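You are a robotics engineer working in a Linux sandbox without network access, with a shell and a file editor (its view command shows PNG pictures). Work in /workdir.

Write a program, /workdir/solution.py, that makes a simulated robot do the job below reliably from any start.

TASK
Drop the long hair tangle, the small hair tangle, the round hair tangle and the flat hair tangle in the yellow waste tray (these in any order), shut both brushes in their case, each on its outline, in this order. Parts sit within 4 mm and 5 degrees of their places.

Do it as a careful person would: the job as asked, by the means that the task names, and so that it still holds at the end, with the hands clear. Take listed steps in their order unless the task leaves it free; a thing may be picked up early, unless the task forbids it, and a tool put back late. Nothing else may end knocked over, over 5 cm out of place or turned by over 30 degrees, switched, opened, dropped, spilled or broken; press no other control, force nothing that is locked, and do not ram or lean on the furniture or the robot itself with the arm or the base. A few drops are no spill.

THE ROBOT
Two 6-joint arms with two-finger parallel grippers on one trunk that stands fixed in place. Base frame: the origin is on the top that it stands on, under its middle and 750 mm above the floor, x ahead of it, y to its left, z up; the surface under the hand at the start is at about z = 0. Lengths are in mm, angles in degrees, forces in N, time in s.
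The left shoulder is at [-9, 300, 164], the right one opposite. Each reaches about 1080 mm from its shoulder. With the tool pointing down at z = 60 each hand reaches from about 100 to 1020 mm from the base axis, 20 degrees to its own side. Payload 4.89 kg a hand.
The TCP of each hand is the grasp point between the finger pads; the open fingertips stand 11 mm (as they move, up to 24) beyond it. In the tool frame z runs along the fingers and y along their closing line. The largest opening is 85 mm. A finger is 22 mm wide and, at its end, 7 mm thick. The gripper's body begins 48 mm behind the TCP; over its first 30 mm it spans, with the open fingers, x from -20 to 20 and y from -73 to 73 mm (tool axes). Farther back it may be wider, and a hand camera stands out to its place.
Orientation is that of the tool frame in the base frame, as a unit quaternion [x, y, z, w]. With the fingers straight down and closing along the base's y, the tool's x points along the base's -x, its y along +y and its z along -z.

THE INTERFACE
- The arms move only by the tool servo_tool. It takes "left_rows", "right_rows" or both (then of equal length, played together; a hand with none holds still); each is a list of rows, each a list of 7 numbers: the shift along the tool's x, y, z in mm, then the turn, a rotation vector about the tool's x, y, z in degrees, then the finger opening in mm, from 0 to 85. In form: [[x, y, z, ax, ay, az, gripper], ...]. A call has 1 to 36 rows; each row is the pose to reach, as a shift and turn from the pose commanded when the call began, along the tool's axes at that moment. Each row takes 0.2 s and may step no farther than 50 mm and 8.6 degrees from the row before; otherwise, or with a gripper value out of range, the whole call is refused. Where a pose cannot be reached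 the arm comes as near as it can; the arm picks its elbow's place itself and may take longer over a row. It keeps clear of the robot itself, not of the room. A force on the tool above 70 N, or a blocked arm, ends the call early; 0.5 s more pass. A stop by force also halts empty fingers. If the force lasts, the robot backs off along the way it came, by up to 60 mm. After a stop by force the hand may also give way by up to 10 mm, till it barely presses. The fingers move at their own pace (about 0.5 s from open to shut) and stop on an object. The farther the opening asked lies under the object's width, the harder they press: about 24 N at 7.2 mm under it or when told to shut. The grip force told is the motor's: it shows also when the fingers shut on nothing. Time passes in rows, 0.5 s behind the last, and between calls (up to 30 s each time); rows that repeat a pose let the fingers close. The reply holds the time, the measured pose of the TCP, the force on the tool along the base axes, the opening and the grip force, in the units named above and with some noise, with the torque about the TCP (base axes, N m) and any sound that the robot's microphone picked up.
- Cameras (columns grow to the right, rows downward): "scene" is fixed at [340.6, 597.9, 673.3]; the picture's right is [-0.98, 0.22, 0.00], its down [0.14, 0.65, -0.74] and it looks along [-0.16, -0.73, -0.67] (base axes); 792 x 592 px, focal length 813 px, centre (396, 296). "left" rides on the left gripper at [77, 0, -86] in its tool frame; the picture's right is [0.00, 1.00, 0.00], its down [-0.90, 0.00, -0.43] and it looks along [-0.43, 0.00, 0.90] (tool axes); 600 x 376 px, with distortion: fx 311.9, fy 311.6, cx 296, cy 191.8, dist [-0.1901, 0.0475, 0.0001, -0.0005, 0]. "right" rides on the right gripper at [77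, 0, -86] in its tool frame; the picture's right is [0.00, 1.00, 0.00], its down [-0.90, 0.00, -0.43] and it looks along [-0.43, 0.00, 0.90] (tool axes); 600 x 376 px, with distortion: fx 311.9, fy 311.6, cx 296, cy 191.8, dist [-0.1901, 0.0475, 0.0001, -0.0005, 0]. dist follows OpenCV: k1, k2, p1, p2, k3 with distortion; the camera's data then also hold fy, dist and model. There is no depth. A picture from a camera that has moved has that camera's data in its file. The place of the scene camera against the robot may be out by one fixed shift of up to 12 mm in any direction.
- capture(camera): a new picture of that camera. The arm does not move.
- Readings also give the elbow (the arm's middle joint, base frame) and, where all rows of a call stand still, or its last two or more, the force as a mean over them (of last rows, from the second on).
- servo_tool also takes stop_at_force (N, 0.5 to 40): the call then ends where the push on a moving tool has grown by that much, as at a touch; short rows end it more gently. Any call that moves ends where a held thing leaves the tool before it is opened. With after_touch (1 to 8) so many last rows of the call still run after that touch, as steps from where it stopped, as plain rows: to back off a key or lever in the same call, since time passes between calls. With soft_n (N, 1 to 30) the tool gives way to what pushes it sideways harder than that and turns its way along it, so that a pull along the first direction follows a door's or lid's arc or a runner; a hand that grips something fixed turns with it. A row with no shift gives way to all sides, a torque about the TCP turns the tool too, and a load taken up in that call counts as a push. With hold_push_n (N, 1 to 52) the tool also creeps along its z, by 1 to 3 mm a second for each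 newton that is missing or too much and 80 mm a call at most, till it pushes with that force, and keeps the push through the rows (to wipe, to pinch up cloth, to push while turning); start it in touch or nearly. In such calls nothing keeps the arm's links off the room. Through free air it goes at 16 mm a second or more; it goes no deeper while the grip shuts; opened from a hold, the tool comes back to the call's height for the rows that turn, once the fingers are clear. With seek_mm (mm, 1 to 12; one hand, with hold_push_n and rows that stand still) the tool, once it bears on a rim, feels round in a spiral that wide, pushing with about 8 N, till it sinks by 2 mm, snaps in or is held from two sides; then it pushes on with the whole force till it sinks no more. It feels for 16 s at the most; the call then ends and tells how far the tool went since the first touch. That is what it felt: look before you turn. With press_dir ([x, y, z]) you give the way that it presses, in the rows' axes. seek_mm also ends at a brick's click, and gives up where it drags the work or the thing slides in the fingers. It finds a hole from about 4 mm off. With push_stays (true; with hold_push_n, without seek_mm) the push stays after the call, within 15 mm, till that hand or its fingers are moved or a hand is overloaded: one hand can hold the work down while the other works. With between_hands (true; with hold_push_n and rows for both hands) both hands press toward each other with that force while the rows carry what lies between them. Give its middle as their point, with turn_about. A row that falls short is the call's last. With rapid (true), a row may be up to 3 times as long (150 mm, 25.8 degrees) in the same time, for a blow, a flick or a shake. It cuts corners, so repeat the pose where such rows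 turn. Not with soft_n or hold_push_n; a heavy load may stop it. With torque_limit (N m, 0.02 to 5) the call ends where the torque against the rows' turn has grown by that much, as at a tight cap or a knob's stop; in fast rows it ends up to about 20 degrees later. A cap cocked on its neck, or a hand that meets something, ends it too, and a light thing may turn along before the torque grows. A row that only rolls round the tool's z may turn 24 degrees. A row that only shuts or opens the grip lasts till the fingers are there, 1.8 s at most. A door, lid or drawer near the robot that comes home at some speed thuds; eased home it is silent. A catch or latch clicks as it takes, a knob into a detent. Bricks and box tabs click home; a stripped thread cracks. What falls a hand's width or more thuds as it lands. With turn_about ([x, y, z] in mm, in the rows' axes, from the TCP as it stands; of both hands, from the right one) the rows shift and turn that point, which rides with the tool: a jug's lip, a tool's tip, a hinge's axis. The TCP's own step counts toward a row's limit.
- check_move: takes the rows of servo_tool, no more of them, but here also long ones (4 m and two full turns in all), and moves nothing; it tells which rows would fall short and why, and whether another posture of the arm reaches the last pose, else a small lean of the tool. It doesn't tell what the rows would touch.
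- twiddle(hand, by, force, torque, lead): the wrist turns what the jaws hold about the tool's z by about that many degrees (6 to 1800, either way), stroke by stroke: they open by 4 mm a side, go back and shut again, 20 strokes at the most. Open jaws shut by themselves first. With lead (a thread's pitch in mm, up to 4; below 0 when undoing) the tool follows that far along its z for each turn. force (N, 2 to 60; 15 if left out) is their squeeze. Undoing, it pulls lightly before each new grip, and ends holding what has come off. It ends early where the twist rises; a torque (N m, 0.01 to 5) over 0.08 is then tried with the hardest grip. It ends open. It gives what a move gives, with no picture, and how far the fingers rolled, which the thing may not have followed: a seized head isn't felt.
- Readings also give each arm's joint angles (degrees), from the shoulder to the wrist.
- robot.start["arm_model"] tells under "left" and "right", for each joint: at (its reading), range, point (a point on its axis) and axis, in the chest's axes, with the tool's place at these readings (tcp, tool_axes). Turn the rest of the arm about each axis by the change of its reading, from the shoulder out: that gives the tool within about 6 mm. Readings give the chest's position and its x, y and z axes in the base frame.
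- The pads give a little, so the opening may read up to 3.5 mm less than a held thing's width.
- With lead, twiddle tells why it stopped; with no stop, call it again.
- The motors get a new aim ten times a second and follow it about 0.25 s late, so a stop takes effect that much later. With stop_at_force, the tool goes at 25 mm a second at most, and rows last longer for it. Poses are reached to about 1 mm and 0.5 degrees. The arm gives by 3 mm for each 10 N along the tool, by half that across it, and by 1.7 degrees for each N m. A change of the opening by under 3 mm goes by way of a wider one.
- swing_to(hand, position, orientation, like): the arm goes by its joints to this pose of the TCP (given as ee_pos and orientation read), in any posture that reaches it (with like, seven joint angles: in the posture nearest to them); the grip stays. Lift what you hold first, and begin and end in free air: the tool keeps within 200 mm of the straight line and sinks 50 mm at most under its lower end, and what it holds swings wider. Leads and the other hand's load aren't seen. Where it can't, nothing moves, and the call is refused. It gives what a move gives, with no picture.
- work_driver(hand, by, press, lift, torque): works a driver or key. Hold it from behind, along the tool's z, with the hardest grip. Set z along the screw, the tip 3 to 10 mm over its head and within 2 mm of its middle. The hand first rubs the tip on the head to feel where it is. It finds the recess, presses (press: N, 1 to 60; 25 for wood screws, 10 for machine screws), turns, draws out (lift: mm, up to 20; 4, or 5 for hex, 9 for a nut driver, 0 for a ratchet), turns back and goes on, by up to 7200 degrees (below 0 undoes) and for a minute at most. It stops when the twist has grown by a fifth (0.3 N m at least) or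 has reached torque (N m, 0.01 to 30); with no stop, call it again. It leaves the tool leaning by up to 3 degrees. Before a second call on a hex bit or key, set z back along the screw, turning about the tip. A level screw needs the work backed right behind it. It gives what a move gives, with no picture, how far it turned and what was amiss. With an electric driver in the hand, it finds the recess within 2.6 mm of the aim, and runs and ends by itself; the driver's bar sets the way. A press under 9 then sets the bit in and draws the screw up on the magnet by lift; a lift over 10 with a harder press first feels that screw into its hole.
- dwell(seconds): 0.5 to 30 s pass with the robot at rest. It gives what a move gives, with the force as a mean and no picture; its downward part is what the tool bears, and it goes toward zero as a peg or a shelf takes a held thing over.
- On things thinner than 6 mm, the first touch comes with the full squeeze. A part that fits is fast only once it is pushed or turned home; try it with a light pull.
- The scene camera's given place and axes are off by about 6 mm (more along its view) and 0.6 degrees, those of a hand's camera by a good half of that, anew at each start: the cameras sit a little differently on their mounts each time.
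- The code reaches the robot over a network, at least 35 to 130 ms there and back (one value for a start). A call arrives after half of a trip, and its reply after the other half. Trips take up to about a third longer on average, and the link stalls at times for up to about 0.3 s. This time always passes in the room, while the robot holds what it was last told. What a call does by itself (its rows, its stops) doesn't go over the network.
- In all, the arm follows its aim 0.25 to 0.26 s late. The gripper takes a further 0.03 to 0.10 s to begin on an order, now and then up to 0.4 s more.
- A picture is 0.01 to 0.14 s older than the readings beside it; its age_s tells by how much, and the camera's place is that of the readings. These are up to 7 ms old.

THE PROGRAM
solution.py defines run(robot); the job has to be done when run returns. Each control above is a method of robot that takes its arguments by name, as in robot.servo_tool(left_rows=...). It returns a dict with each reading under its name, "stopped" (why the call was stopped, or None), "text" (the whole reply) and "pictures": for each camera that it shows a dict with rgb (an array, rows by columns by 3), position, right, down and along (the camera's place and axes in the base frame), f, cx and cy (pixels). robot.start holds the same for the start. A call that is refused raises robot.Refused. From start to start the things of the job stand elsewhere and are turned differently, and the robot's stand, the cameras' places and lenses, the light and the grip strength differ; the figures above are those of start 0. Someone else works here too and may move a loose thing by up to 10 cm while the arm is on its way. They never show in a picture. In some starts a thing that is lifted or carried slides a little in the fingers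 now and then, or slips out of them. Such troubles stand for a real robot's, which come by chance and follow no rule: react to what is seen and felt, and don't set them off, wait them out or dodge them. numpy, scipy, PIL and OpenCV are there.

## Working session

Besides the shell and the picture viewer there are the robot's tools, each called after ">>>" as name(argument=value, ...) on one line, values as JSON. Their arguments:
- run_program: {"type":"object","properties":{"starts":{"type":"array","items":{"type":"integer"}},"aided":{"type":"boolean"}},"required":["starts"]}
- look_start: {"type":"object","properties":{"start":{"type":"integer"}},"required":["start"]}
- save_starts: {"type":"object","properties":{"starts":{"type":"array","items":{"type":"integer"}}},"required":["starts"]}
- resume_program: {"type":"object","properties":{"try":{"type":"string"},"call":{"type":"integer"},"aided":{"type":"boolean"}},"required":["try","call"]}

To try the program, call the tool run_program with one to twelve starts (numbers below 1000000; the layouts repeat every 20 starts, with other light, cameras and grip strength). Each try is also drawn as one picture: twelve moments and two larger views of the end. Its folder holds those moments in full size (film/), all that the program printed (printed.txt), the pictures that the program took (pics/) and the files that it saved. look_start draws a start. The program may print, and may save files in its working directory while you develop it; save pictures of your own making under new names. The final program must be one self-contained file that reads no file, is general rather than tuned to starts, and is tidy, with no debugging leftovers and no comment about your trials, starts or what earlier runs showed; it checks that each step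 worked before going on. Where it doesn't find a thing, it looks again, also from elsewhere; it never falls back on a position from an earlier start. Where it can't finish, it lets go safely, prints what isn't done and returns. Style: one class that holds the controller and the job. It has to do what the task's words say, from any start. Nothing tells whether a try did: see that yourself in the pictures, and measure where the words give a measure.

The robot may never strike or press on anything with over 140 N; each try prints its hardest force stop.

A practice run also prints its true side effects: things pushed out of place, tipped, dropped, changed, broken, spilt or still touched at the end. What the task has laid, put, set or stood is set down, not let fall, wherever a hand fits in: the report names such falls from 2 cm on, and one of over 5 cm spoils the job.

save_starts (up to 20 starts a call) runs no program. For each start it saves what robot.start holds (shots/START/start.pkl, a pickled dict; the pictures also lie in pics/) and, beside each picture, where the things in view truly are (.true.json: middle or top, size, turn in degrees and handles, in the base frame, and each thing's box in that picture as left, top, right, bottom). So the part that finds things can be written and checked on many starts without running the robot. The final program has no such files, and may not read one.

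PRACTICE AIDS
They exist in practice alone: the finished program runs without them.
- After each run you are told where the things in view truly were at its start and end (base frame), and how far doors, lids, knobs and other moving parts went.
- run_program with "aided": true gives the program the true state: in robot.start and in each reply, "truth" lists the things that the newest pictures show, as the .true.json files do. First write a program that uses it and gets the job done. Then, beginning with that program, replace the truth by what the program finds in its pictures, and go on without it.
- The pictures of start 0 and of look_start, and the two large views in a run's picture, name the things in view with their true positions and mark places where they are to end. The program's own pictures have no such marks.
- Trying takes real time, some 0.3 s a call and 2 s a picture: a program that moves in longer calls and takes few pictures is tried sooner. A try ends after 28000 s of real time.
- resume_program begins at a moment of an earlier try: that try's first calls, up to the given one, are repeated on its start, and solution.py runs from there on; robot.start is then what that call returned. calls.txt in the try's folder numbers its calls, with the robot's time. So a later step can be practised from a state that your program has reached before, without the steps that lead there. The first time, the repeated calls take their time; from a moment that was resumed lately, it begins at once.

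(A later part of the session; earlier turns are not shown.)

```bash
cd /workdir; cat src/30_view.py src/40_see.py
```

```text
    # ------------------------------------------------------------------ what stands where

    def place(self, spot, along=0.0, across=0.0, z=0.0):
        """Point given in the frame of a thing at spot (x, y, yaw)."""
        along, across, z = (np.asarray(v, float)[..., None] for v in (along, across, z))
        return np.array([spot[0], spot[1], 0.0]) + along * self.heading(spot[2]) + across * self.heading(spot[2] + 90) + z * UP

    def relative(self, pose, spot):
        """A pose (x, y, yaw, z, tilt) in the frame of a thing at spot."""
        off = self.place(pose) - self.place(spot)
        return np.array([off @ self.heading(spot[2]), off @ self.heading(spot[2] + 90), self.wrap(pose[2] - spot[2]), *pose[3:]])

    def outline_pose(self, colour):
        case = self.things["case"]
        return np.array([*self.place(case, OUTLINE_SIDE[colour])[:2], case[2] + 90, CASE_FLOOR, 0.0])

    def bare(self, colour):
        """Whether a brush's outline is free to be seen."""
        if colour in self.seats or colour == self.carried:
            return False
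        return np.linalg.norm((self.things[colour] - self.outline_pose(colour))[:2]) > 25

    @property
    def lid(self):
        return min(self.things["case"][4], LID_OPEN) if "case" in self.things else LID_OPEN

    def obstacles(self):
        """Named boxes that the arms keep off."""
        boxes = [("counter", (0, 0, 0, 3000, 3000, -8))]
        for name, spot in self.things.items():
            if name == "tray":
                parts = [(0, 0, 60, 80, 35)]
            elif name == "case":
                cos, sin, _ = self.heading(self.lid)
                parts = [(0, 0, 80, 118, 24)]
                parts += [(HINGE + (far - 43) * cos - 10 * sin, 0, 43 * abs(cos) + 14 * sin, 118, HINGE_Z + far * sin + 20 * max(cos, 0))
                          for far in (85, 170)]
                parts += [(OUTLINE_SIDE[colour], 66, 18, 46, 34) for colour in self.seats]
            else:
                parts = [] if name == self.carried else [(62, 0, 50, 24, spot[3] + 36), (-50, 0, 62, 18, spot[3] + 14)]
            boxes += [(name, (*self.place(spot, along, across)[:2], spot[2], *size)) for along, across, *size in parts]
        # The toiletries stand to the left of the case, the taller ones farther off.
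        return boxes + [("toiletries", (450, self.busy + start + 500, 0, 300, 500, height))
                        for start, height in ((20, 20), (170, 130), (320, 300))]

    def park(self, hand, make_way=True):
        p, R = self.rest[hand]
        if np.linalg.norm(self.aim[hand][0] - p) > 10:
            self.travel(hand, p, R, make_way=make_way)

    def parked(self, hand):
        """Balls around the other arm as it stands when parked."""
        mate = HANDS[hand == "left"]
        return self.body(mate, self.joints(mate, *self.rest[mate])[0], 85)

    # ------------------------------------------------------------------ cameras

    def snap(self, hand):
        """Take a picture with a hand's camera."""
        picture, balls = self.call("capture", camera=hand)["pictures"][hand], [MAST]
        for arm in HANDS:
            c, r = self.body(arm, self.joints(arm, *self.pose(arm))[0], self.width(arm), berth=0)
            balls.append(np.delete(np.column_stack([c, r])[:BALLS], CAMERA if arm == hand else [], axis=0))
        axes = np.array([picture["right"], picture["down"], picture["along"]], float)
        return self.develop(dict(camera=hand, rgb=np.asarray(picture["rgb"])[..., :3], at=np.array(picture["position"], float),
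                                 axes=axes, lens=self.lens(picture), balls=np.vstack(balls)))

    def develop(self, view):
        """Add the tint of each pixel to a view, with NaN where the robot is in the way.

        A tint is log red/green, log blue/green and log brightness, against the counter's white.
        """
        rgb = cv2.GaussianBlur(view["rgb"].astype(np.float32), (0, 0), 0.8)
        (rows, columns), (fx, fy, cx, cy, *bend), (at, axes) = rgb.shape[:2], view["lens"], self.eye(view)
        grid = np.stack(np.meshgrid(np.arange(1.5, columns, 4), np.arange(1.5, rows, 4)), -1)
        rays = cv2.undistortPoints(grid.reshape(-1, 1, 2), np.array([[fx, 0, cx], [0, fy, cy], [0, 0, 1]]), np.array(bend))
        rays = np.column_stack([rays[:, 0], np.ones(len(rays))]) @ axes
        ends = at + rays * (at[2] - 20) / np.maximum(-rays[:, 2:], 0.05)
        blocked = self.hidden(at, ends, view["balls"][:, :3], view["balls"][:, 3] + 1).reshape(grid.shape[:2])
        blocked = cv2.resize(blocked.astype(np.float32), (columns, rows)) > 0.3
        if view["camera"] not in self.white:
            free = rgb[~blocked]
            self.white[view["camera"]] = np.median(free[free.sum(1) >= np.percentile(free.sum(1), 65)], axis=0)
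        logs = np.log(rgb / self.white[view["camera"]] + 0.03)
        tint = np.dstack([logs[..., 0] - logs[..., 1], logs[..., 2] - logs[..., 1], logs.mean(2)])
        return dict(view, tint=np.where(blocked[..., None], np.nan, tint))

    @staticmethod
    def lens(picture):
        return np.array([picture["f"], picture.get("fy", picture["f"]), picture["cx"], picture["cy"],
                         *np.asarray(picture.get("dist", np.zeros(5)), float)[:5]])

    def eye(self, view, error=None):
        """Place and axes of a view's camera, with the error of its mount taken out."""
        error = self.mount_error[view["camera"]] if error is None else error
        return view["at"] + error[:3] @ view["axes"], Rotation.from_rotvec(error[3:], degrees=True).as_matrix().T @ view["axes"]

    @staticmethod
    def pixels(lens, c):
        """Pixels of points given in the camera's frame; far outside the picture for those that it cannot see."""
        fx, fy, cx, cy, k1, k2, p1, p2, k3 = lens
        depth = np.maximum(c[..., 2], 1e-3)
        x, y = c[..., 0] / depth, c[..., 1] / depth
        r = np.minimum(x * x + y * y, 4.0)
        bend = 1 + r * (k1 + r * (k2 + r * k3))
        uv = np.stack([fx * (x * bend + 2 * p1 * x * y + p2 * (r + 2 * x * x)) + cx,
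                       fy * (y * bend + p1 * (r + 2 * y * y) + 2 * p2 * x * y) + cy], -1)
        return np.where((r < 4.0)[..., None], uv, -1000.0)

    def project(self, view, points, error=None):
        at, axes = self.eye(view, error)
        return self.pixels(view["lens"], (points - at) @ axes.T)

    def sample(self, view, points):
        """Tints that a view shows at these points."""
        where = self.project(view, points).reshape(-1, 2).T[::-1]
        return np.stack([ndimage.map_coordinates(view["tint"][..., k], where, order=1, cval=np.nan) for k in range(3)],
                        -1).reshape(points.shape)

    @staticmethod
    def hidden(eye, points, centres, radii):
        """Whether balls stand between an eye and each point."""
        rays, to = points - eye[..., None, :], centres - eye[..., None, :]
        length = np.linalg.norm(rays, axis=-1)[..., None]
        along = np.minimum(rays @ np.swapaxes(to, -1, -2) / length, length)
        off = (to * to).sum(-1)[..., None, :] - 2 * along * (rays @ np.swapaxes(to, -1, -2) / length) + along ** 2
        return ((off < radii ** 2) & (along > 0)).any(-1)

    def vantage(self, hand, points, height, yaws, shun=(), slant=(0, 0)):
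        """Tool pose from which a hand's camera sees points best, about this high and at this slant (x, y) above them."""
        opening = self.viewing_grip(hand)
        choices = itertools.product(yaws, ((25, 0), (8, 0), (40, 0), (35, 50), (35, -50)), (-0.3, 0, 0.3), (-0.3, 0, 0.3))
        yaw, lean, swing, dx, dy = np.array([(a, *b, c, d) for a, b, c, d in choices], float).T
        R = self.attitude(yaw, lean, yaw + 180 + swing)
        eye = points.mean(0) + height * np.column_stack([dx, dy, np.ones_like(dx)])
        mount, axes, lens, size = self.mount[hand]
        p = eye - R @ mount
        fits = self.room(hand, p, R, opening=opening, other=self.parked(hand)) > 24
        for used in shun:
            fits &= np.linalg.norm(p - used, axis=1) > 50
        if not fits.any():
            raise Trouble(f"the {hand} hand finds no place to look from")
        p, R, eye, aside = p[fits], R[fits], eye[fits], np.hypot(dx - slant[0], dy - slant[1])[fits]
        q = self.joints(hand, p, R)[0]
        c, r = self.body(hand, q, opening, berth=0)
        keep = np.delete(np.arange(BALLS), CAMERA)
        uv = self.pixels(lens, (points - eye[:, None]) @ R @ axes.T)
        seen = ((uv > 12) & (uv < size - 12)).all(-1) & ~self.hidden(eye, points, c[:, keep], r[keep] + 3)
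        score = 10 * seen.mean(1) - 2 * aside - 0.25 * np.abs(q - self.angles(hand)).max(1) - np.abs(uv - size / 2).mean((1, 2)) / 400
        return p[score.argmax()], R[score.argmax()]

    def viewing_grip(self, hand):
        """The fingers open out of the camera's way, unless they pinch hair."""
        return 0.0 if hand == "right" and self.pinching else 85.0

    def look(self, hand, points, height, yaws, **wishes):
        """Take a hand's camera to where it sees these points, and return the view."""
        self.travel(hand, *self.vantage(hand, points, height, yaws, **wishes), self.viewing_grip(hand))
        return self.snap(hand)

    # ------------------------------------------------------------------ fitting shapes to pictures

    @staticmethod
    def rim(corners, low, high, contrast, centre=(0.0, 0.0), step=2.5):
        """Edges of an upright wall along a line of corners that has the thing on its left.

        A row holds a point, the outward normals of the two faces that meet there, and the change of tint to expect inward.
        """
        corners = np.array(corners, float) + centre
        run = np.concatenate([[0], np.cumsum(np.linalg.norm(np.diff(corners, axis=0), axis=1))])
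        marks = np.linspace(0, run[-1], int(np.ceil(run[-1] / step)) + 1)
        ends = np.column_stack([np.interp(marks, run, column) for column in corners.T])
        (x, y), (dx, dy) = (ends[1:] + ends[:-1]).T / 2, np.diff(ends, axis=0).T
        length, zero = np.hypot(dx, dy), np.zeros_like(x)
        return np.vstack([np.column_stack([x, y, zero + z, dy / length, -dx / length, zero, zero, zero, zero + cap,
                                           np.tile(contrast, (len(x), 1))]) for z, cap in ((low, -1), (high, 1))])

    @staticmethod
    def mirrored(half):
        """Closed line of corners from the half widths of a shape along its axis."""
        half = np.array(half, float)
        return np.vstack([half * [1, -1], half[::-1], half[:1] * [1, -1]])

    @classmethod
    def rounded(cls, length, width, radius):
        """Closed line of corners round a rectangle of these half sizes with round corners."""
        a = np.radians(np.linspace(0, 90, 6))
        end = np.column_stack([length - radius + radius * np.sin(a), width - radius + radius * np.cos(a)])
        return cls.mirrored(np.vstack([end[::-1] * [-1, 1], end]))

    @staticmethod
    def turned(edges, turn, about=(0, 0, 0), shift=(0, 0, 0)):
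        """Edges turned by a rotation vector (degrees) about a point, then shifted."""
        R = Rotation.from_rotvec(turn, degrees=True).as_matrix().T
        return np.hstack([(edges[:, :3] - about) @ R + about + shift, edges[:, 3:6] @ R, edges[:, 6:9] @ R, edges[:, 9:]])

    def shape(self, name, pose):
        """Edges of a thing in its own frame: those that stay, and those that tilt (a whole brush, or the case's lid)."""
        none = np.zeros((0, 12))
        if name == "tray":
            return self.rim(self.rounded(59.5, 79.7, 15), 7, 32.5, (0, -1.5, 0), step=4), none
        if name in BRUSHES:
            # A brush stands out from the counter by its colour, from the dark top before it and from the case by its brightness.
            colour, bright = np.array({"mint": ((-14, -5, 0), (2.5, 0, 1)), "pink": ((6, 0, 0), (-2, 0, 1))}[name])
            contrast, head = (bright, HEAD[:3]) if pose[3] > 2 else (colour, HEAD)
            sides = np.vstack([self.rim(side, 5.5, 8.5, contrast)
                               for side in (np.vstack([HANDLE[::-1], HANDLE * [1, -1]]), head * [1, -1], head[::-1])])
            if pose[3] <= 2:
                sides[self.place(pose, sides[:, 0], sides[:, 1])[:, 0] < self.wall - COUNTER_DEPTH, 9:] = 0.3 * colour + (0, 0, 0.9)
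            return none, np.vstack([sides, self.rim([(BAND[0], -8), (BAND[0], 8)], 13, 13, colour, step=1),
                                    self.rim([(BAND[1], 7), (BAND[1], -7)], 13, 13, colour, step=1),
                                    self.rim(self.rounded(4.8, 4.8, 4.8), 13, 13, (0, 0, -1.5), (HOLE, 0), step=1.5)])
        outline = np.vstack([self.rim(self.mirrored(OUTLINE), CASE_FLOOR, CASE_FLOOR, (0, 0, 1.3)),
                             self.rim(self.rounded(4, 4, 4), CASE_FLOOR, CASE_FLOOR, (0, 0, -1.3), (HOLE, 0), step=1.5)])
        inside = [self.turned(outline, (0, 0, 90), shift=(OUTLINE_SIDE[colour], 0, 0)) for colour in BRUSHES if self.bare(colour)]
        if name == "outlines":
            return np.vstack(inside), none
        inside += [self.posed(colour, self.shape(colour, seat), seat) for colour, seat in self.seats.items() if pose[4] > 70]
        base, lid = (self.rim(self.rounded(78.7, 117.4, 10.5), *heights, (-2.5, 2.5, -0.3), step=4) for heights in ((1, 22), (25.5, 42.5)))
        lid = lid[np.abs(lid[:, 1]) > TAB_WIDTH / 2 + 4]
        if pose[4] < LID_AJAR:
            return base[base[:, 8] < 0], lid[lid[:, 8] > 0]
        return none if name == "lid" else np.vstack([base[base[:, 0] > -70]] + inside), lid[lid[:, 0] > -70]

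    def posed(self, name, shape, pose):
        """Edges of a shape at a pose: x, y, yaw, z and tilt."""
        about = (NECK, 0, 7) if name in BRUSHES else (HINGE, 0, HINGE_Z)
        edges = np.vstack([shape[0], self.turned(shape[1], (0, -pose[4], 0), about)])
        return self.turned(edges, (0, 0, pose[2]), shift=(pose[0], pose[1], pose[3]))

    def trace(self, view, edges, reach, focus=0.4):
        """Look for edges within reach (mm) of where a view should show them; focus favours the nearer ones.

        Returns which edges are in sight, and for those how clear and how far off they are, and in which plane through the camera.
        """
        at, axes = self.eye(view)
        back = at - edges[:, :3]
        sides = (edges[:, 3:6] * back).sum(1) > 0, (edges[:, 6:9] * back).sum(1) > 0
        index = np.flatnonzero(sides[0] != sides[1])
        edges, back = edges[index], back[index]
        tangent = np.cross(edges[:, 3:6], edges[:, 6:9])
        out = np.cross(tangent, back)
        out *= (np.sign((out * (edges[:, 3:6] + edges[:, 6:9])).sum(1)) / np.linalg.norm(out, axis=1))[:, None]
        steps, pixel = np.linspace(-reach, reach, 41), np.linalg.norm(back, axis=1)[:, None] / view["lens"][0]
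        inner, outer = (self.sample(view, edges[:, None, :3] + (steps + k * pixel)[..., None] * out[:, None]) for k in (-1.6, 1.6))
        rise = ((inner - outer) * edges[:, None, 9:]).sum(-1)
        best = np.nan_to_num(rise * np.exp(-focus * (steps / reach) ** 2), nan=-9).argmax(1)
        planes = np.cross(steps[best, None] * out - back, tangent) @ axes.T
        planes /= np.linalg.norm(planes, axis=1)[:, None]
        seen = ~np.isnan(rise[:, 15:26]).any(1)
        return index[seen], rise[np.arange(len(best)), best][seen], steps[best][seen], planes[seen]

    def fit(self, name, views, pose, give, reaches=(8, 4, 3, 2.5), calibrate=False):
        """Move a pose by about give at most (along, across, yaw, z, tilt), till the thing's edges lie on those in the views.

        Returns the pose and its agreement with the views.
        With calibrate, the error of the camera's mount is fitted too.
        """
        shape, camera = self.shape(name, pose), views[0]["camera"]
        first = np.concatenate([pose, self.mount_error[camera]])
        give = np.concatenate([give, np.array([2, 2, 4, 0.3, 0.3, 0.3]) * calibrate])
        free, amounts = np.flatnonzero(give), np.zeros(np.count_nonzero(give))

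        def state(amounts):
            values = first.copy()
            values[free] += give[free] * amounts
            values[:2] = self.place(first, *(values - first)[:2])[:2]
            return values

        def misfit(amounts):
            values = state(amounts)
            points, parts = self.posed(name, shape, values[:5])[:, :3], []
            for view, (index, clear, _, planes) in zip(views, traces):
                at, axes = self.eye(view, values[5:] if calibrate else None)
                off = (((points[index] - at) @ axes.T) * planes).sum(1) / (0.5 + 0.25 * reach)
                parts.append(np.clip(2 * clear - 0.4, 0, 1) * np.sign(off) * np.sqrt(np.log1p(off * off)))
            return np.concatenate(parts + [amounts])

        for reach in reaches:
            traces = [self.trace(view, self.posed(name, shape, state(amounts)[:5]), reach) for view in views]
            amounts = least_squares(misfit, amounts, method="lm").x
            self.mount_error[camera] = state(amounts)[5:]
        return state(amounts)[:5], *self.agreement(name, views, state(amounts)[:5])

    def agreement(self, name, views, pose, slack=1.8):
        """How many edges of a thing at a pose are in sight, and the share of them found in the direction where it is least."""
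        shape, weights, found = self.shape(name, pose), [], []
        for view in views:
            index, clear, off, _ = self.trace(view, self.posed(name, shape, pose), 2 * slack, 1.5)
            weights.append(np.vstack(shape)[index, 3:5] ** 2)
            found.append((clear > 0.3) & (np.abs(off) < slack))
        weights = np.vstack(weights)
        return len(weights), ((np.concatenate(found) @ weights + 2) / (weights.sum(0) + 4)).min()

    def top_view(self, views, spot, length, width, z, cell):
        """Tints on a level grid of these half sizes round a spot, as the mean of the views; and the grid's points."""
        points = self.place(spot, *np.meshgrid(np.arange(-length, length + 0.1, cell), np.arange(-width, width + 0.1, cell)), z)
        tints = np.array([self.sample(view, points) for view in views])
        count = (~np.isnan(tints)).sum(0)
        return np.where(count > 0, np.nansum(tints, 0) / np.maximum(count, 1), np.nan).astype(np.float32), points

    def patches(self, name):
        """Rough look of a thing from above: tint, weight, middle and half sizes of patches, each painted over the earlier ones."""
        if name == "tray":
            return [("yellow", -1, 0, 0, 85, 105), ("yellow", 0, 0, 0, 68, 88), ("yellow", 1, 0, 0, 56, 76)]
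        if name in BRUSHES:
            return [(name, -0.6, -68, 0, 68, 38), (name, 0, -58, 0, 60, 23), (name, 1, -70, 0, 36, 13), (name, -1.5, -15, 0, 10, 9),
                    (name, 1, 12, 0, 9, 10), ("dark", 0.3, 66, 0, 38, 14)]
        patches = [("navy", 0.1, -164, 0, 72, 110)] if self.lid > 150 else []
        for colour, side in OUTLINE_SIDE.items():
            tint = colour if colour in self.seats else colour + " outline"
            patches += [(tint, -0.4, side, 0, 36, 135), (tint, 0, side, 0, 23, 118), (tint, 1, side, -66, 12, 34), (tint, 1, side, 60, 14, 46)]
        return patches

    def search(self, name, views, region, least):
        """The likeliest spots for a thing in a region (x, y, half length, half width), by its colours."""
        tint, points = self.top_view(views, (*region[:2], 0), *region[2:], {"tray": 22, "case": 6}.get(name, 14), 4)
        patches, half = self.patches(name), 260 if name == "case" else 140
        kinds = sorted({patch[0] for patch in patches})
        likeness = [np.nan_to_num(1 / (1 + (((tint - TINTS[kind][0]) / TINTS[kind][1]) ** 2).sum(-1) ** 2)) for kind in kinds]
        x, y = np.meshgrid(*[np.arange(-half, half + 1, 4)] * 2)
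        yaws, scores = np.arange(-180, 0 if name == "tray" else 180, 4), []
        for cos, sin, _ in self.heading(yaws):
            kernels = np.zeros((len(kinds), *x.shape))
            for kind, weight, along, across, length, width in patches:
                kernels[kinds.index(kind)][(abs(x * cos + y * sin - along) <= length) & (abs(y * cos - x * sin - across) <= width)] = weight
            kernels /= kernels[kernels > 0].sum()
            scores.append(sum(cv2.filter2D(like, -1, kernel, borderType=cv2.BORDER_CONSTANT) for like, kernel in zip(likeness, kernels)))
        scores = np.array(scores, np.float32)
        peaks = np.argwhere((scores == ndimage.maximum_filter(scores, 9, mode="wrap")) & (scores > max(least, 0.7 * scores.max())))
        peaks = sorted(map(tuple, peaks), key=lambda peak: -scores[peak])[:4]
        return [(*points[row, column, :2], yaws[k]) for k, row, column in peaks]

    def counter_edge(self, views):
        """How far ahead the dark top that the robot stands on meets the light counter."""
        tint, points = self.top_view(views, (250, -300, 0), 200, 500, 0, 4)
        light = np.nan_to_num(np.clip(tint[..., 2], -0.7, -0.3), nan=-0.5).mean(0)
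        return points[0, np.convolve(np.diff(light), np.bartlett(15), "same").argmax(), 0]

    @staticmethod
    def blobs(mask, points, least):
        """Middles of the parts of a mask that have at least so many cells, the largest first."""
        labels, count = ndimage.label(mask)
        parts = sorted((points[labels == k] for k in range(1, count + 1)), key=len, reverse=True)
        return [part.mean(0) for part in parts if len(part) >= least]

    def hair_on(self, colour, view):
        """Where along a brush the tangles sit, from its neck to its tip."""
        spot = self.things[colour]
        tint, points = self.top_view([view], (*self.place(spot, 64)[:2], spot[2]), 56, 20, spot[3] + 31, 1)
        if np.isnan(tint[8:-8, 14:-20]).mean() > 0.02:
            raise Trouble(f"the head of the {colour} brush is hidden")
        brown = cv2.GaussianBlur(np.nan_to_num(-tint[..., 1]), (0, 0), 2.5)
        hair = brown > np.maximum(0.135, 0.6 * ndimage.maximum_filter(brown, 31))
        places = [self.relative((*point[:2], 0), spot) for point in self.blobs(hair, points, 25)]
        alongs = np.sort([along for along, across, _ in places if along < 100 and abs(across) < 16])
        return [group.mean() for group in np.split(alongs, np.flatnonzero(np.diff(alongs) > 16) + 1) if len(group)]

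    def loose_hair(self, view, near, reach):
        """Tangles that lie outside the tray within reach of a point: they are brown, and much darker than what is around them."""
        tint, points = self.top_view([view], (*near[:2], 0), reach + 40, reach + 40, 5, 1)
        red, blue, light = cv2.split(cv2.GaussianBlur(np.nan_to_num(tint), (0, 0), 2))
        dark = cv2.morphologyEx(light, cv2.MORPH_BLACKHAT, np.ones((61, 61), np.uint8))
        hair = (red > 0.1) & (blue < -0.09) & (blue > -2.2 * red) & (dark > 0.7) & (points[..., 0] < self.wall - 10)
        for z in (0, 15, 30):
            hair &= self.box_gap(points + (view["at"] - points) * z / view["at"][2], (*self.things["tray"][:3], 61, 81, 45)) > 0
        return [point for point in self.blobs(hair, points, 20) if np.abs(point - near)[:2].max() < reach]

    def hair_in_tray(self, view):
        """Area (square mm) that hair covers round the next bare point of the tray's floor."""
        tint = self.top_view([view], (*self.drop_point()[:2], self.things["tray"][2]), 36, 40, 8, 1)[0]
        red, dark = (cv2.morphologyEx(cv2.GaussianBlur(np.nan_to_num(part), (0, 0), 1), cv2.MORPH_TOPHAT, np.ones((35, 35), np.uint8))
                     for part in (tint[..., 0], -tint[..., 2]))
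        return ((red > 0.05) & (dark > 0.35))[16:-16, 18:-18].sum()
```

```bash
cd /workdir; cat src/50_look.py; sed -n 1,200p src/60_job.py
```

```text
    # ------------------------------------------------------------------ looking

    def survey(self):
        """Find all things roughly, from high above; where one is missing, look again from other places."""
        views, missing = [], [name for name in ("case", "tray", *BRUSHES) if name not in self.seats]
        if self.lid < 70:
            missing.remove("case")
        for stations, yaws in (((("left", 60), ("right", -620), ("right", -300)), (0,)),
                               ((("left", 250), ("left", -120), ("right", -780), ("right", -460), ("right", -150)), (-50, 50))):
            for hand, y in stations:
                self.park(HANDS[hand == "left"], hand == "right")
                points = np.array([(x, y + dy, 0.0) for x in (120, 300, 480, 560) for dy in (-300, -100, 100, 300)])
                views.append(self.look(hand, points, 480, yaws))
            self.wall = self.counter_edge(views) + COUNTER_DEPTH
            for name in list(missing):
                spots = self.search(name, views, (330, -280, 330, 720), 0.45)
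                if spots:
                    missing.remove(name)
                    guess, known = self.guess(name, spots[0]), self.things.get(name)
                    if known is None or np.abs(guess - known)[:3].max() > 12:
                        self.things[name] = guess
            if not missing:
                break
        else:
            raise Trouble("could not find: " + ", ".join(missing))
        # The toiletries begin beyond the case and its open lid.
        self.busy = self.place(self.things["case"], [80, 80, -250, -250], [118, -118, 118, -118])[:, 1].max()
        return views

    def guess(self, name, spot):
        """Pose of a thing at a spot, with its yaw as near as may be to the one it had."""
        x, y, yaw = spot
        if name in self.things:
            turn = 180 if name == "tray" else 360
            yaw -= turn * np.round((yaw - self.things[name][2]) / turn)
        z = 0.0
        if name in BRUSHES and "case" in self.things:
            gaps = self.box_gap(self.place(spot, np.linspace(-85, 85, 11)), (*self.things["case"][:3], 79, 118, 100))
            z = CASE_FLOOR if gaps.max() < -18 else ASTRIDE * (gaps.min() < 0)
        return np.array([x, y, yaw, z, self.lid * (name == "case")], float)

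    def calibrate(self, hand):
        """Measure how a hand's camera sits on its mount, from the outlines in the case seen from three sides."""
        case = self.things["case"]
        points = self.place(case, *np.array(list(itertools.product((-50, 0, 50), (-100, 20, 60, 105)))).T, CASE_FLOOR)
        views = [self.look(hand, points, height, yaws, slant=slant) for yaws, height, slant in
                 (((-80, -60), 200, (0, 0.3)), ((0,), 260, (-0.3, 0)), ((80, 60), 200, (0.3, -0.3)))]
        pose, count, share = self.fit("outlines", views, case, (10, 10, 5, 0, 0), (16, 10, 6, 3, 2, 1.5, 1.5), calibrate=True)
        if count < 600 or share < 0.8:
            self.mount_error[hand] = np.zeros(6)
            raise Trouble(f"the outlines do not match the pictures of the {hand} camera")
        self.things["case"] = pose
        self.park(hand)

    def trials(self, name, view):
        """Poses at which a thing may be in a view, and their give: first where it was, then wherever its colours are."""
        known = self.things[name]
        yield known, (6, 6, 4, 0, 4 * (name == "case" and LID_AJAR < known[4] < LID_OPEN))
        for spot in self.search(name, [view], (*known[:2], 300, 300), 0.15) + [known[:3]]:
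            guess = self.guess(name, spot)
            for turn in (0, -7, 7):
                yield guess + (0, 0, turn, 0, 0), (8, 8, 5, 0, 0)
            if name in BRUSHES and self.space_around(name, guess)[0].min() < 0:
                yield np.append(guess[:3], (12, 0)), (8, 8, 5, 10, 8)
            elif name == "case" and len(self.seats) == len(BRUSHES):
                poses = [np.append(guess[:4], angle) for angle in np.arange(0, LID_OPEN + 1, 4)]
                yield max(poses, key=lambda pose: self.agreement("lid", [view], pose, 6)[1]), (8, 8, 5, 0, 5)

    def end_for_end(self, view, pose):
        """Whether a brush's pose has its head where the view shows the handle, which is the lighter end."""
        ends = self.place(pose, np.linspace((-85, 35), (-45, 95), 20)[..., None], np.linspace(-8, 8, 5), pose[3] + 14)
        handle, head = np.ma.masked_invalid(self.sample(view, ends)[..., 2]).mean((0, 2))
        return bool(handle < head)

    def locate(self, name, view):
        """Find a thing in a view, near where it was. Returns whether it was found."""
        best = (0.0, None)
        for guess, give in self.trials(name, view):
            pose, count, share = self.fit(name, [view], guess, give, (12, 8, 4, 3, 2.5))
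            if name in BRUSHES and (abs(pose[4]) > 20 or self.end_for_end(view, pose)):
                continue
            share *= min(count / 80, 1) * (0.85 if give[3] else 1)
            best = max(best, (share, pose), key=lambda fit: fit[0])
            if share > 0.78:
                break
        if best[0] > 0.5:
            self.things[name] = best[1]
        return best[0] > 0.5

    def inspect(self, name, hand="right"):
        """Look at a thing from close above it; once more if it has moved, and from elsewhere if it is not found."""
        shun = []
        for _ in range(4):
            spot = self.things[name]
            if name in BRUSHES:
                points, height = self.place(spot, np.linspace(-114, 122, 12), 0, spot[3] + np.linspace(10, 34, 12)), 205
            else:
                points = self.place(spot, *np.array(list(itertools.product((-65, 0, 65), (-100, -50, 0, 50, 100)))).T, 15)
                height = 330 if name == "case" and len(self.seats) == len(BRUSHES) else 240
            view = self.look(hand, points, height + 70 * len(shun), spot[2] + np.array([0, 90, 180, -90]), shun=shun)
            if not self.locate(name, view):
                shun.append(self.aim[hand][0])
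            elif np.abs(self.things[name] - spot)[:3].max() < 20:
                return view
            if len(shun) == 2:
                break
        raise Trouble(f"lost sight of the {name}")

    def confirm(self, name, view):
        """Stop a step if a view shows a thing (or the case's lid) away from its place.

        A place is not doubted twice, since a close look has found the thing there again in between.
        """
        pose = self.things["case" if name == "lid" else name]
        count, share = self.agreement(name, [view], pose, 4.5)
        if count >= 30 and share < 0.42 and all(np.abs(pose - doubted).max() > 3 for doubted in self.doubted):
            self.doubted.append(pose.copy())
            raise Trouble(f"the {name} is not where it was")

    # ------------------------------------------------------------------ carrying a brush

    def brush_frame(self, pose):
        """Origin and axes of a brush at a pose."""
        R = Rotation.from_euler("ZY", (pose[2], -pose[4]), degrees=True).as_matrix()
        return self.place(pose, NECK, 0, pose[3] + 7) - R @ (NECK, 0, 7), R

    def grip_pose(self, pose, flip, lean, along):
        """Tool pose with the fingertips on both sides of a brush at a pose."""
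        (origin, axes), R = self.brush_frame(pose), self.attitude(flip, lean, 0)
        tips = np.array([along, 0, 1.8 + 11 * abs(np.sin(np.radians(lean)))])
        return origin + axes @ (tips - self.tip(GRIP_WIDTH[along]) * R[:, 2]), axes @ R

    def choose_grip(self, colour, goal, hands=HANDS, alongs=(NECK,)):
        """Hand, camera side, lean and place with which a brush can be both gripped and laid at goal, or None."""
        best = (-np.inf, None)
        for hand, flip, lean, along in itertools.product(hands, (0, 180), (0, 12, -12, 25, -25), alongs):
            rooms = []
            for pose in (self.things[colour], goal):
                p, R = self.grip_pose(pose, flip, lean, along)
                touch = (colour, "counter", "case") if pose[3] > 2 else (colour, "counter")
                rooms.append(self.room(hand, p + np.linspace(0, 90, 3)[:, None] * UP, R, opening=GRIP_WIDTH[along] + 16,
                                       touch=touch, other=self.parked(hand)).min())
            score = min(*rooms, 22) - 0.2 * abs(lean) - 12 * (flip > 0) - (hand == "left") + self.rng.uniform(0, 5 * self.setbacks)
            if min(rooms) > 3 and score > best[0]:
                best = score, (hand, flip, lean, along)
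        return best[1]

    def take_hold(self, colour, hand, *grip):
        """Shut a hand on a brush where it lies."""
        width, (p, R) = GRIP_WIDTH[grip[-1]], self.grip_pose(self.things[colour], *grip)
        self.travel(hand, p + 90 * UP, R, 70)
        view = self.snap(hand)
        pose, count, share = self.fit(colour, [view], self.things[colour], (3, 3, 2, 0, 0))
        if count > 100 and share > 0.6:
            self.things[colour] = pose
        self.confirm(colour, view)
        p, R = self.grip_pose(self.things[colour], *grip)
        self.move(hand, p + 36 * UP, R, opening=width + 16)
        if self.move(hand, p, step=5, stop_at_force=6) and self.aim[hand][0][2] > p[2] + 3:
            # Only a brush that lies across the case's wall is gripped from the top of that wall.
            if self.things[colour][3] < CASE_FLOOR + 3:
                raise Trouble(f"the fingers met something above the {colour} brush")
            self.rise(hand, 2)
        if not width - 6 < self.grip(hand, 0) < width + 10:
            self.grip(hand, max(width, self.width(hand)) + 16)
            raise Trouble(f"missed the {colour} brush")
        origin, axes = self.brush_frame(self.things[colour])
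        self.carried, self.picked_at = colour, (p, R)
        self.load[hand] = np.array([[*(origin + axes @ (a, 0, z) - p) @ R, r]
                                    for a, z, r in ((-95, 12, 16), (-55, 12, 16), (35, 18, 21), (65, 18, 21), (93, 18, 21))])

    def let_go(self, hand):
        """Open the fingers off a brush that lies on something, and lift the hand."""
        self.grip(hand, self.width(hand) + 12)
        self.carried, self.load[hand] = None, None
        self.rise(hand, 70)

    def landing_pose(self, hand, view, goal, grip):
        """Tool pose that lays the carried brush at goal, allowing for how the view shows it to sit in the fingers."""
        (p, R), (now, axes) = self.grip_pose(goal, *grip), self.pose(hand)
        expected = goal + (*(now - p)[:2], Rotation.from_matrix(axes @ R.T).as_rotvec(degrees=True)[2], (now - p)[2], 0)
        pose, count, share = self.fit(self.carried, [view], expected, (3, 1, 0.7, 0, 0), (4, 3, 2.5))
        if grip[0] or count < 50 or share < 0.55 or np.abs(pose - expected).max() > 4:
            return p, R
        (origin, frame), (target, target_frame) = self.brush_frame(pose), self.brush_frame(goal)
        return target + target_frame @ frame.T @ (now - origin), target_frame @ frame.T @ axes

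    def carry(self, colour, goal, choice):
        """Take a brush to a goal in the case or on the counter, and set it down there."""
        hand, *grip = choice
        self.take_hold(colour, *choice)
        self.rise(hand, 48, step=8)
        p, R = self.grip_pose(goal, *grip)
        self.check_hold(hand)
        self.travel(hand, p + 46 * UP, R, step=28)
        if goal[3]:
            view = self.snap(hand)
            self.confirm("case", view)
            p, R = self.landing_pose(hand, view, goal, grip)
        self.move(hand, p + 32 * UP, R, step=6)
        self.move(hand, p - 4 * UP, step=3, stop_at_force=3)
        self.check_hold(hand)
        if goal[3] and self.pose(hand)[0][2] > p[2] + 9:
            raise Trouble(f"the {colour} brush does not go down into its place")
        self.things[colour] = goal
        self.let_go(hand)

    def check_hold(self, hand):
        if self.width(hand) < 10:
            raise Trouble(f"the {self.carried} brush slipped from the fingers")

    def space_around(self, colour, spot):
        """Distances of a brush at spot from each other thing, and the least one of fingers at its neck."""
        along = np.linspace(-100, 100, 21)
        brush, fingers = self.place(spot, along), self.place(spot, [NECK - 9, NECK + 9] * 2, [-25, -25, 25, 25])
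        others = [box for name, box in self.obstacles() if name not in (colour, "counter")]
        gaps = np.array([self.box_gap(brush, box) for box in others] + [self.wall - brush[:, 0]])
        half_width = np.interp(along, [-70, -20, 0, 20], [18, 10, 10, 24])
        return (gaps - half_width).min(1), min(self.box_gap(fingers, box).min() for box in others)

    def hemmed_in(self, colour):
        brush, fingers = self.space_around(colour, self.things[colour])
        return self.things[colour][3] < 2 and (brush.min() < -1 or fingers < 8)

    def slide_clear(self, colour):
        """Slide a brush out from under the lid, or from close beside another thing."""
        here = self.things[colour]
        now, options = self.space_around(colour, here)[0], []
        for way, far in itertools.product(range(0, 360, 20), (30, 55, 80)):
            steps = [here + k * far * np.append(self.heading(way), (0, 0)) for k in (0.25, 0.5, 0.75, 1)]
            spaces = [self.space_around(colour, spot) for spot in steps]
            if all((brush >= np.minimum(now - 2, 5)).all() for brush, _ in spaces) and steps[-1][0] > here[0] - 20:
                options.append((min(spaces[-1][0].min(), spaces[-1][1], 25) - 0.05 * far, steps[-1]))
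        for _, goal in sorted(options, key=lambda option: -option[0])[:12]:
            choice = self.choose_grip(colour, goal, alongs=tuple(GRIP_WIDTH))
            if choice:
                self.take_hold(colour, *choice)
                self.move(choice[0], self.grip_pose(goal, *choice[1:])[0], step=5, stop_at_force=8)
                self.things[colour] = goal
                return self.let_go(choice[0])
        raise Trouble(f"found no way to slide the {colour} brush clear")

    def free_spots(self, colour):
        """Poses on the counter where a brush would lie clear of everything, the nearest first."""
        here, spots = self.things[colour], []
        for x, y, yaw in itertools.product(np.arange(self.wall - 330, self.wall - 90, 25), np.arange(-650, self.busy, 25),
                                           (0, 25, -25, -50, -80, 50)):
            if x + 100 * np.cos(np.radians(yaw)) < self.wall - 90 and self.space_around(colour, (x, y, yaw))[0].min() > 26:
                spots.append((np.hypot(x - here[0], y - here[1]) + abs(self.wrap(yaw - here[2])), (x, y, yaw, 0, 0)))
        return [np.array(spot, float) for _, spot in sorted(spots)]

    def lay_elsewhere(self, colour, suits):
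        """Lay a brush on the nearest free place that suits the next step."""
        here = self.things[colour]
        for spot in self.free_spots(colour):
            self.things[colour] = spot
            workable = suits()
            self.things[colour] = here
            choice = workable and self.choose_grip(colour, spot)
            if choice:
                return self.carry(colour, spot, choice)
        raise Trouble(f"found no better place for the {colour} brush")

    # ------------------------------------------------------------------ the hair

    def pinch_pose(self, point, yaw):
        """Tool pose with the shut fingertips at a point."""
        return point + self.tip(0) * UP, self.attitude(yaw)

    def hold_pose(self, spot, along, lean, toward):
        """Tool pose in which the lower edge of the shut fingertips bears on the handle of a brush at spot."""
        R = self.attitude(toward + 180, lean, toward)
        return self.place(spot, along, 0, HANDLE_TOP) - self.tip(0) * R[..., 2] + 11 * R[..., 0], R

    def plan_pluck(self, colour, along, need=10.0):
        """How the left hand holds a brush down and how the right one is turned to pinch at along, or None."""
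        spot, touch = self.things[colour], (colour, "counter")
        holds = np.array(list(itertools.product((-80, -64, -48), (18, 30, 42), range(-180, 180, 15))), float)
        p, R = self.hold_pose(spot, *holds.T)
        room = np.minimum(self.room("left", p, R, opening=0, touch=touch, other=False),
                          self.room("left", p + 60 * UP, R, opening=0, other=False))
        fits = room > need
        if spot[3] > 2 or not fits.any():
            return None
        holds, room = holds[fits], room[fits]
        left = [self.body("left", self.joints("left", p[fits] + rise * UP, R[fits])[0], 0) for rise in (0, 60)]
        awkward = 0.12 * holds[:, 1] + 6 * np.abs(np.cos(np.radians(holds[:, 2] - spot[2]))) + 0.08 * np.abs(holds[:, 0] + 64)
        awkward += self.rng.uniform(0, 6 * self.setbacks, len(holds))
        best = (-np.inf, None)
        for turn in (0, 180, 18, -18, 162, -162):
            p, R = self.pinch_pose(self.place(spot, along, 0, BRISTLE_TOP), spot[2] + turn)
            p = p + np.linspace(0, DRAW, 3)[:, None] * UP
            own = self.room("right", p, R, opening=50, touch=touch, other=False).min()
            right, radii = self.body("right", self.joints("right", p, R)[0], 50)
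            apart = np.min([self.gap(*left[0], balls, radii) for balls in right]
                           + [self.gap(*left[1], balls, radii) for balls in right[1:]], axis=0)
            score = np.minimum(np.minimum(apart, own), 32) + np.minimum(room, 16) - awkward - 4 * (turn % 180 != 0)
            score[np.minimum(apart, own) < need] = -np.inf
            if score.max() > best[0]:
                best = score.max(), (holds[score.argmax()], turn)
        return best[1]

    def hold_down(self, colour, hold):
        """Press the handle of a brush onto the counter with the left hand, while the right camera watches the brush."""
        p, R = self.hold_pose(self.things[colour], *hold)
        self.travel("left", p + 60 * UP, R, 0, keep_off=8)
        self.confirm(colour, self.snap("right"))
        self.move("left", p + 5 * UP, R, step=12)
        self.play("left", [(p + 5 * UP, R)] * 8, hold_push_n=12, press_dir=[float(v) for v in -UP @ R], push_stays=True)
        if abs(self.pose("left")[0][2] - p[2]) > 4:
            raise Trouble(f"the left hand did not come to rest on the handle of the {colour} brush")

    def pinch(self, p, R, draw):
        """Pinch hair with the right hand at a pose, or on what it meets above that, and draw it up."""
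        if self.move("right", p + 14 * UP, R, opening=50, stop_at_force=8) or self.move("right", p, step=5, stop_at_force=8):
            self.rise("right", 3)
        self.pinched_at.append(p)
        if self.grip("right", 0) > 5:
            self.grip("right", 50)
```

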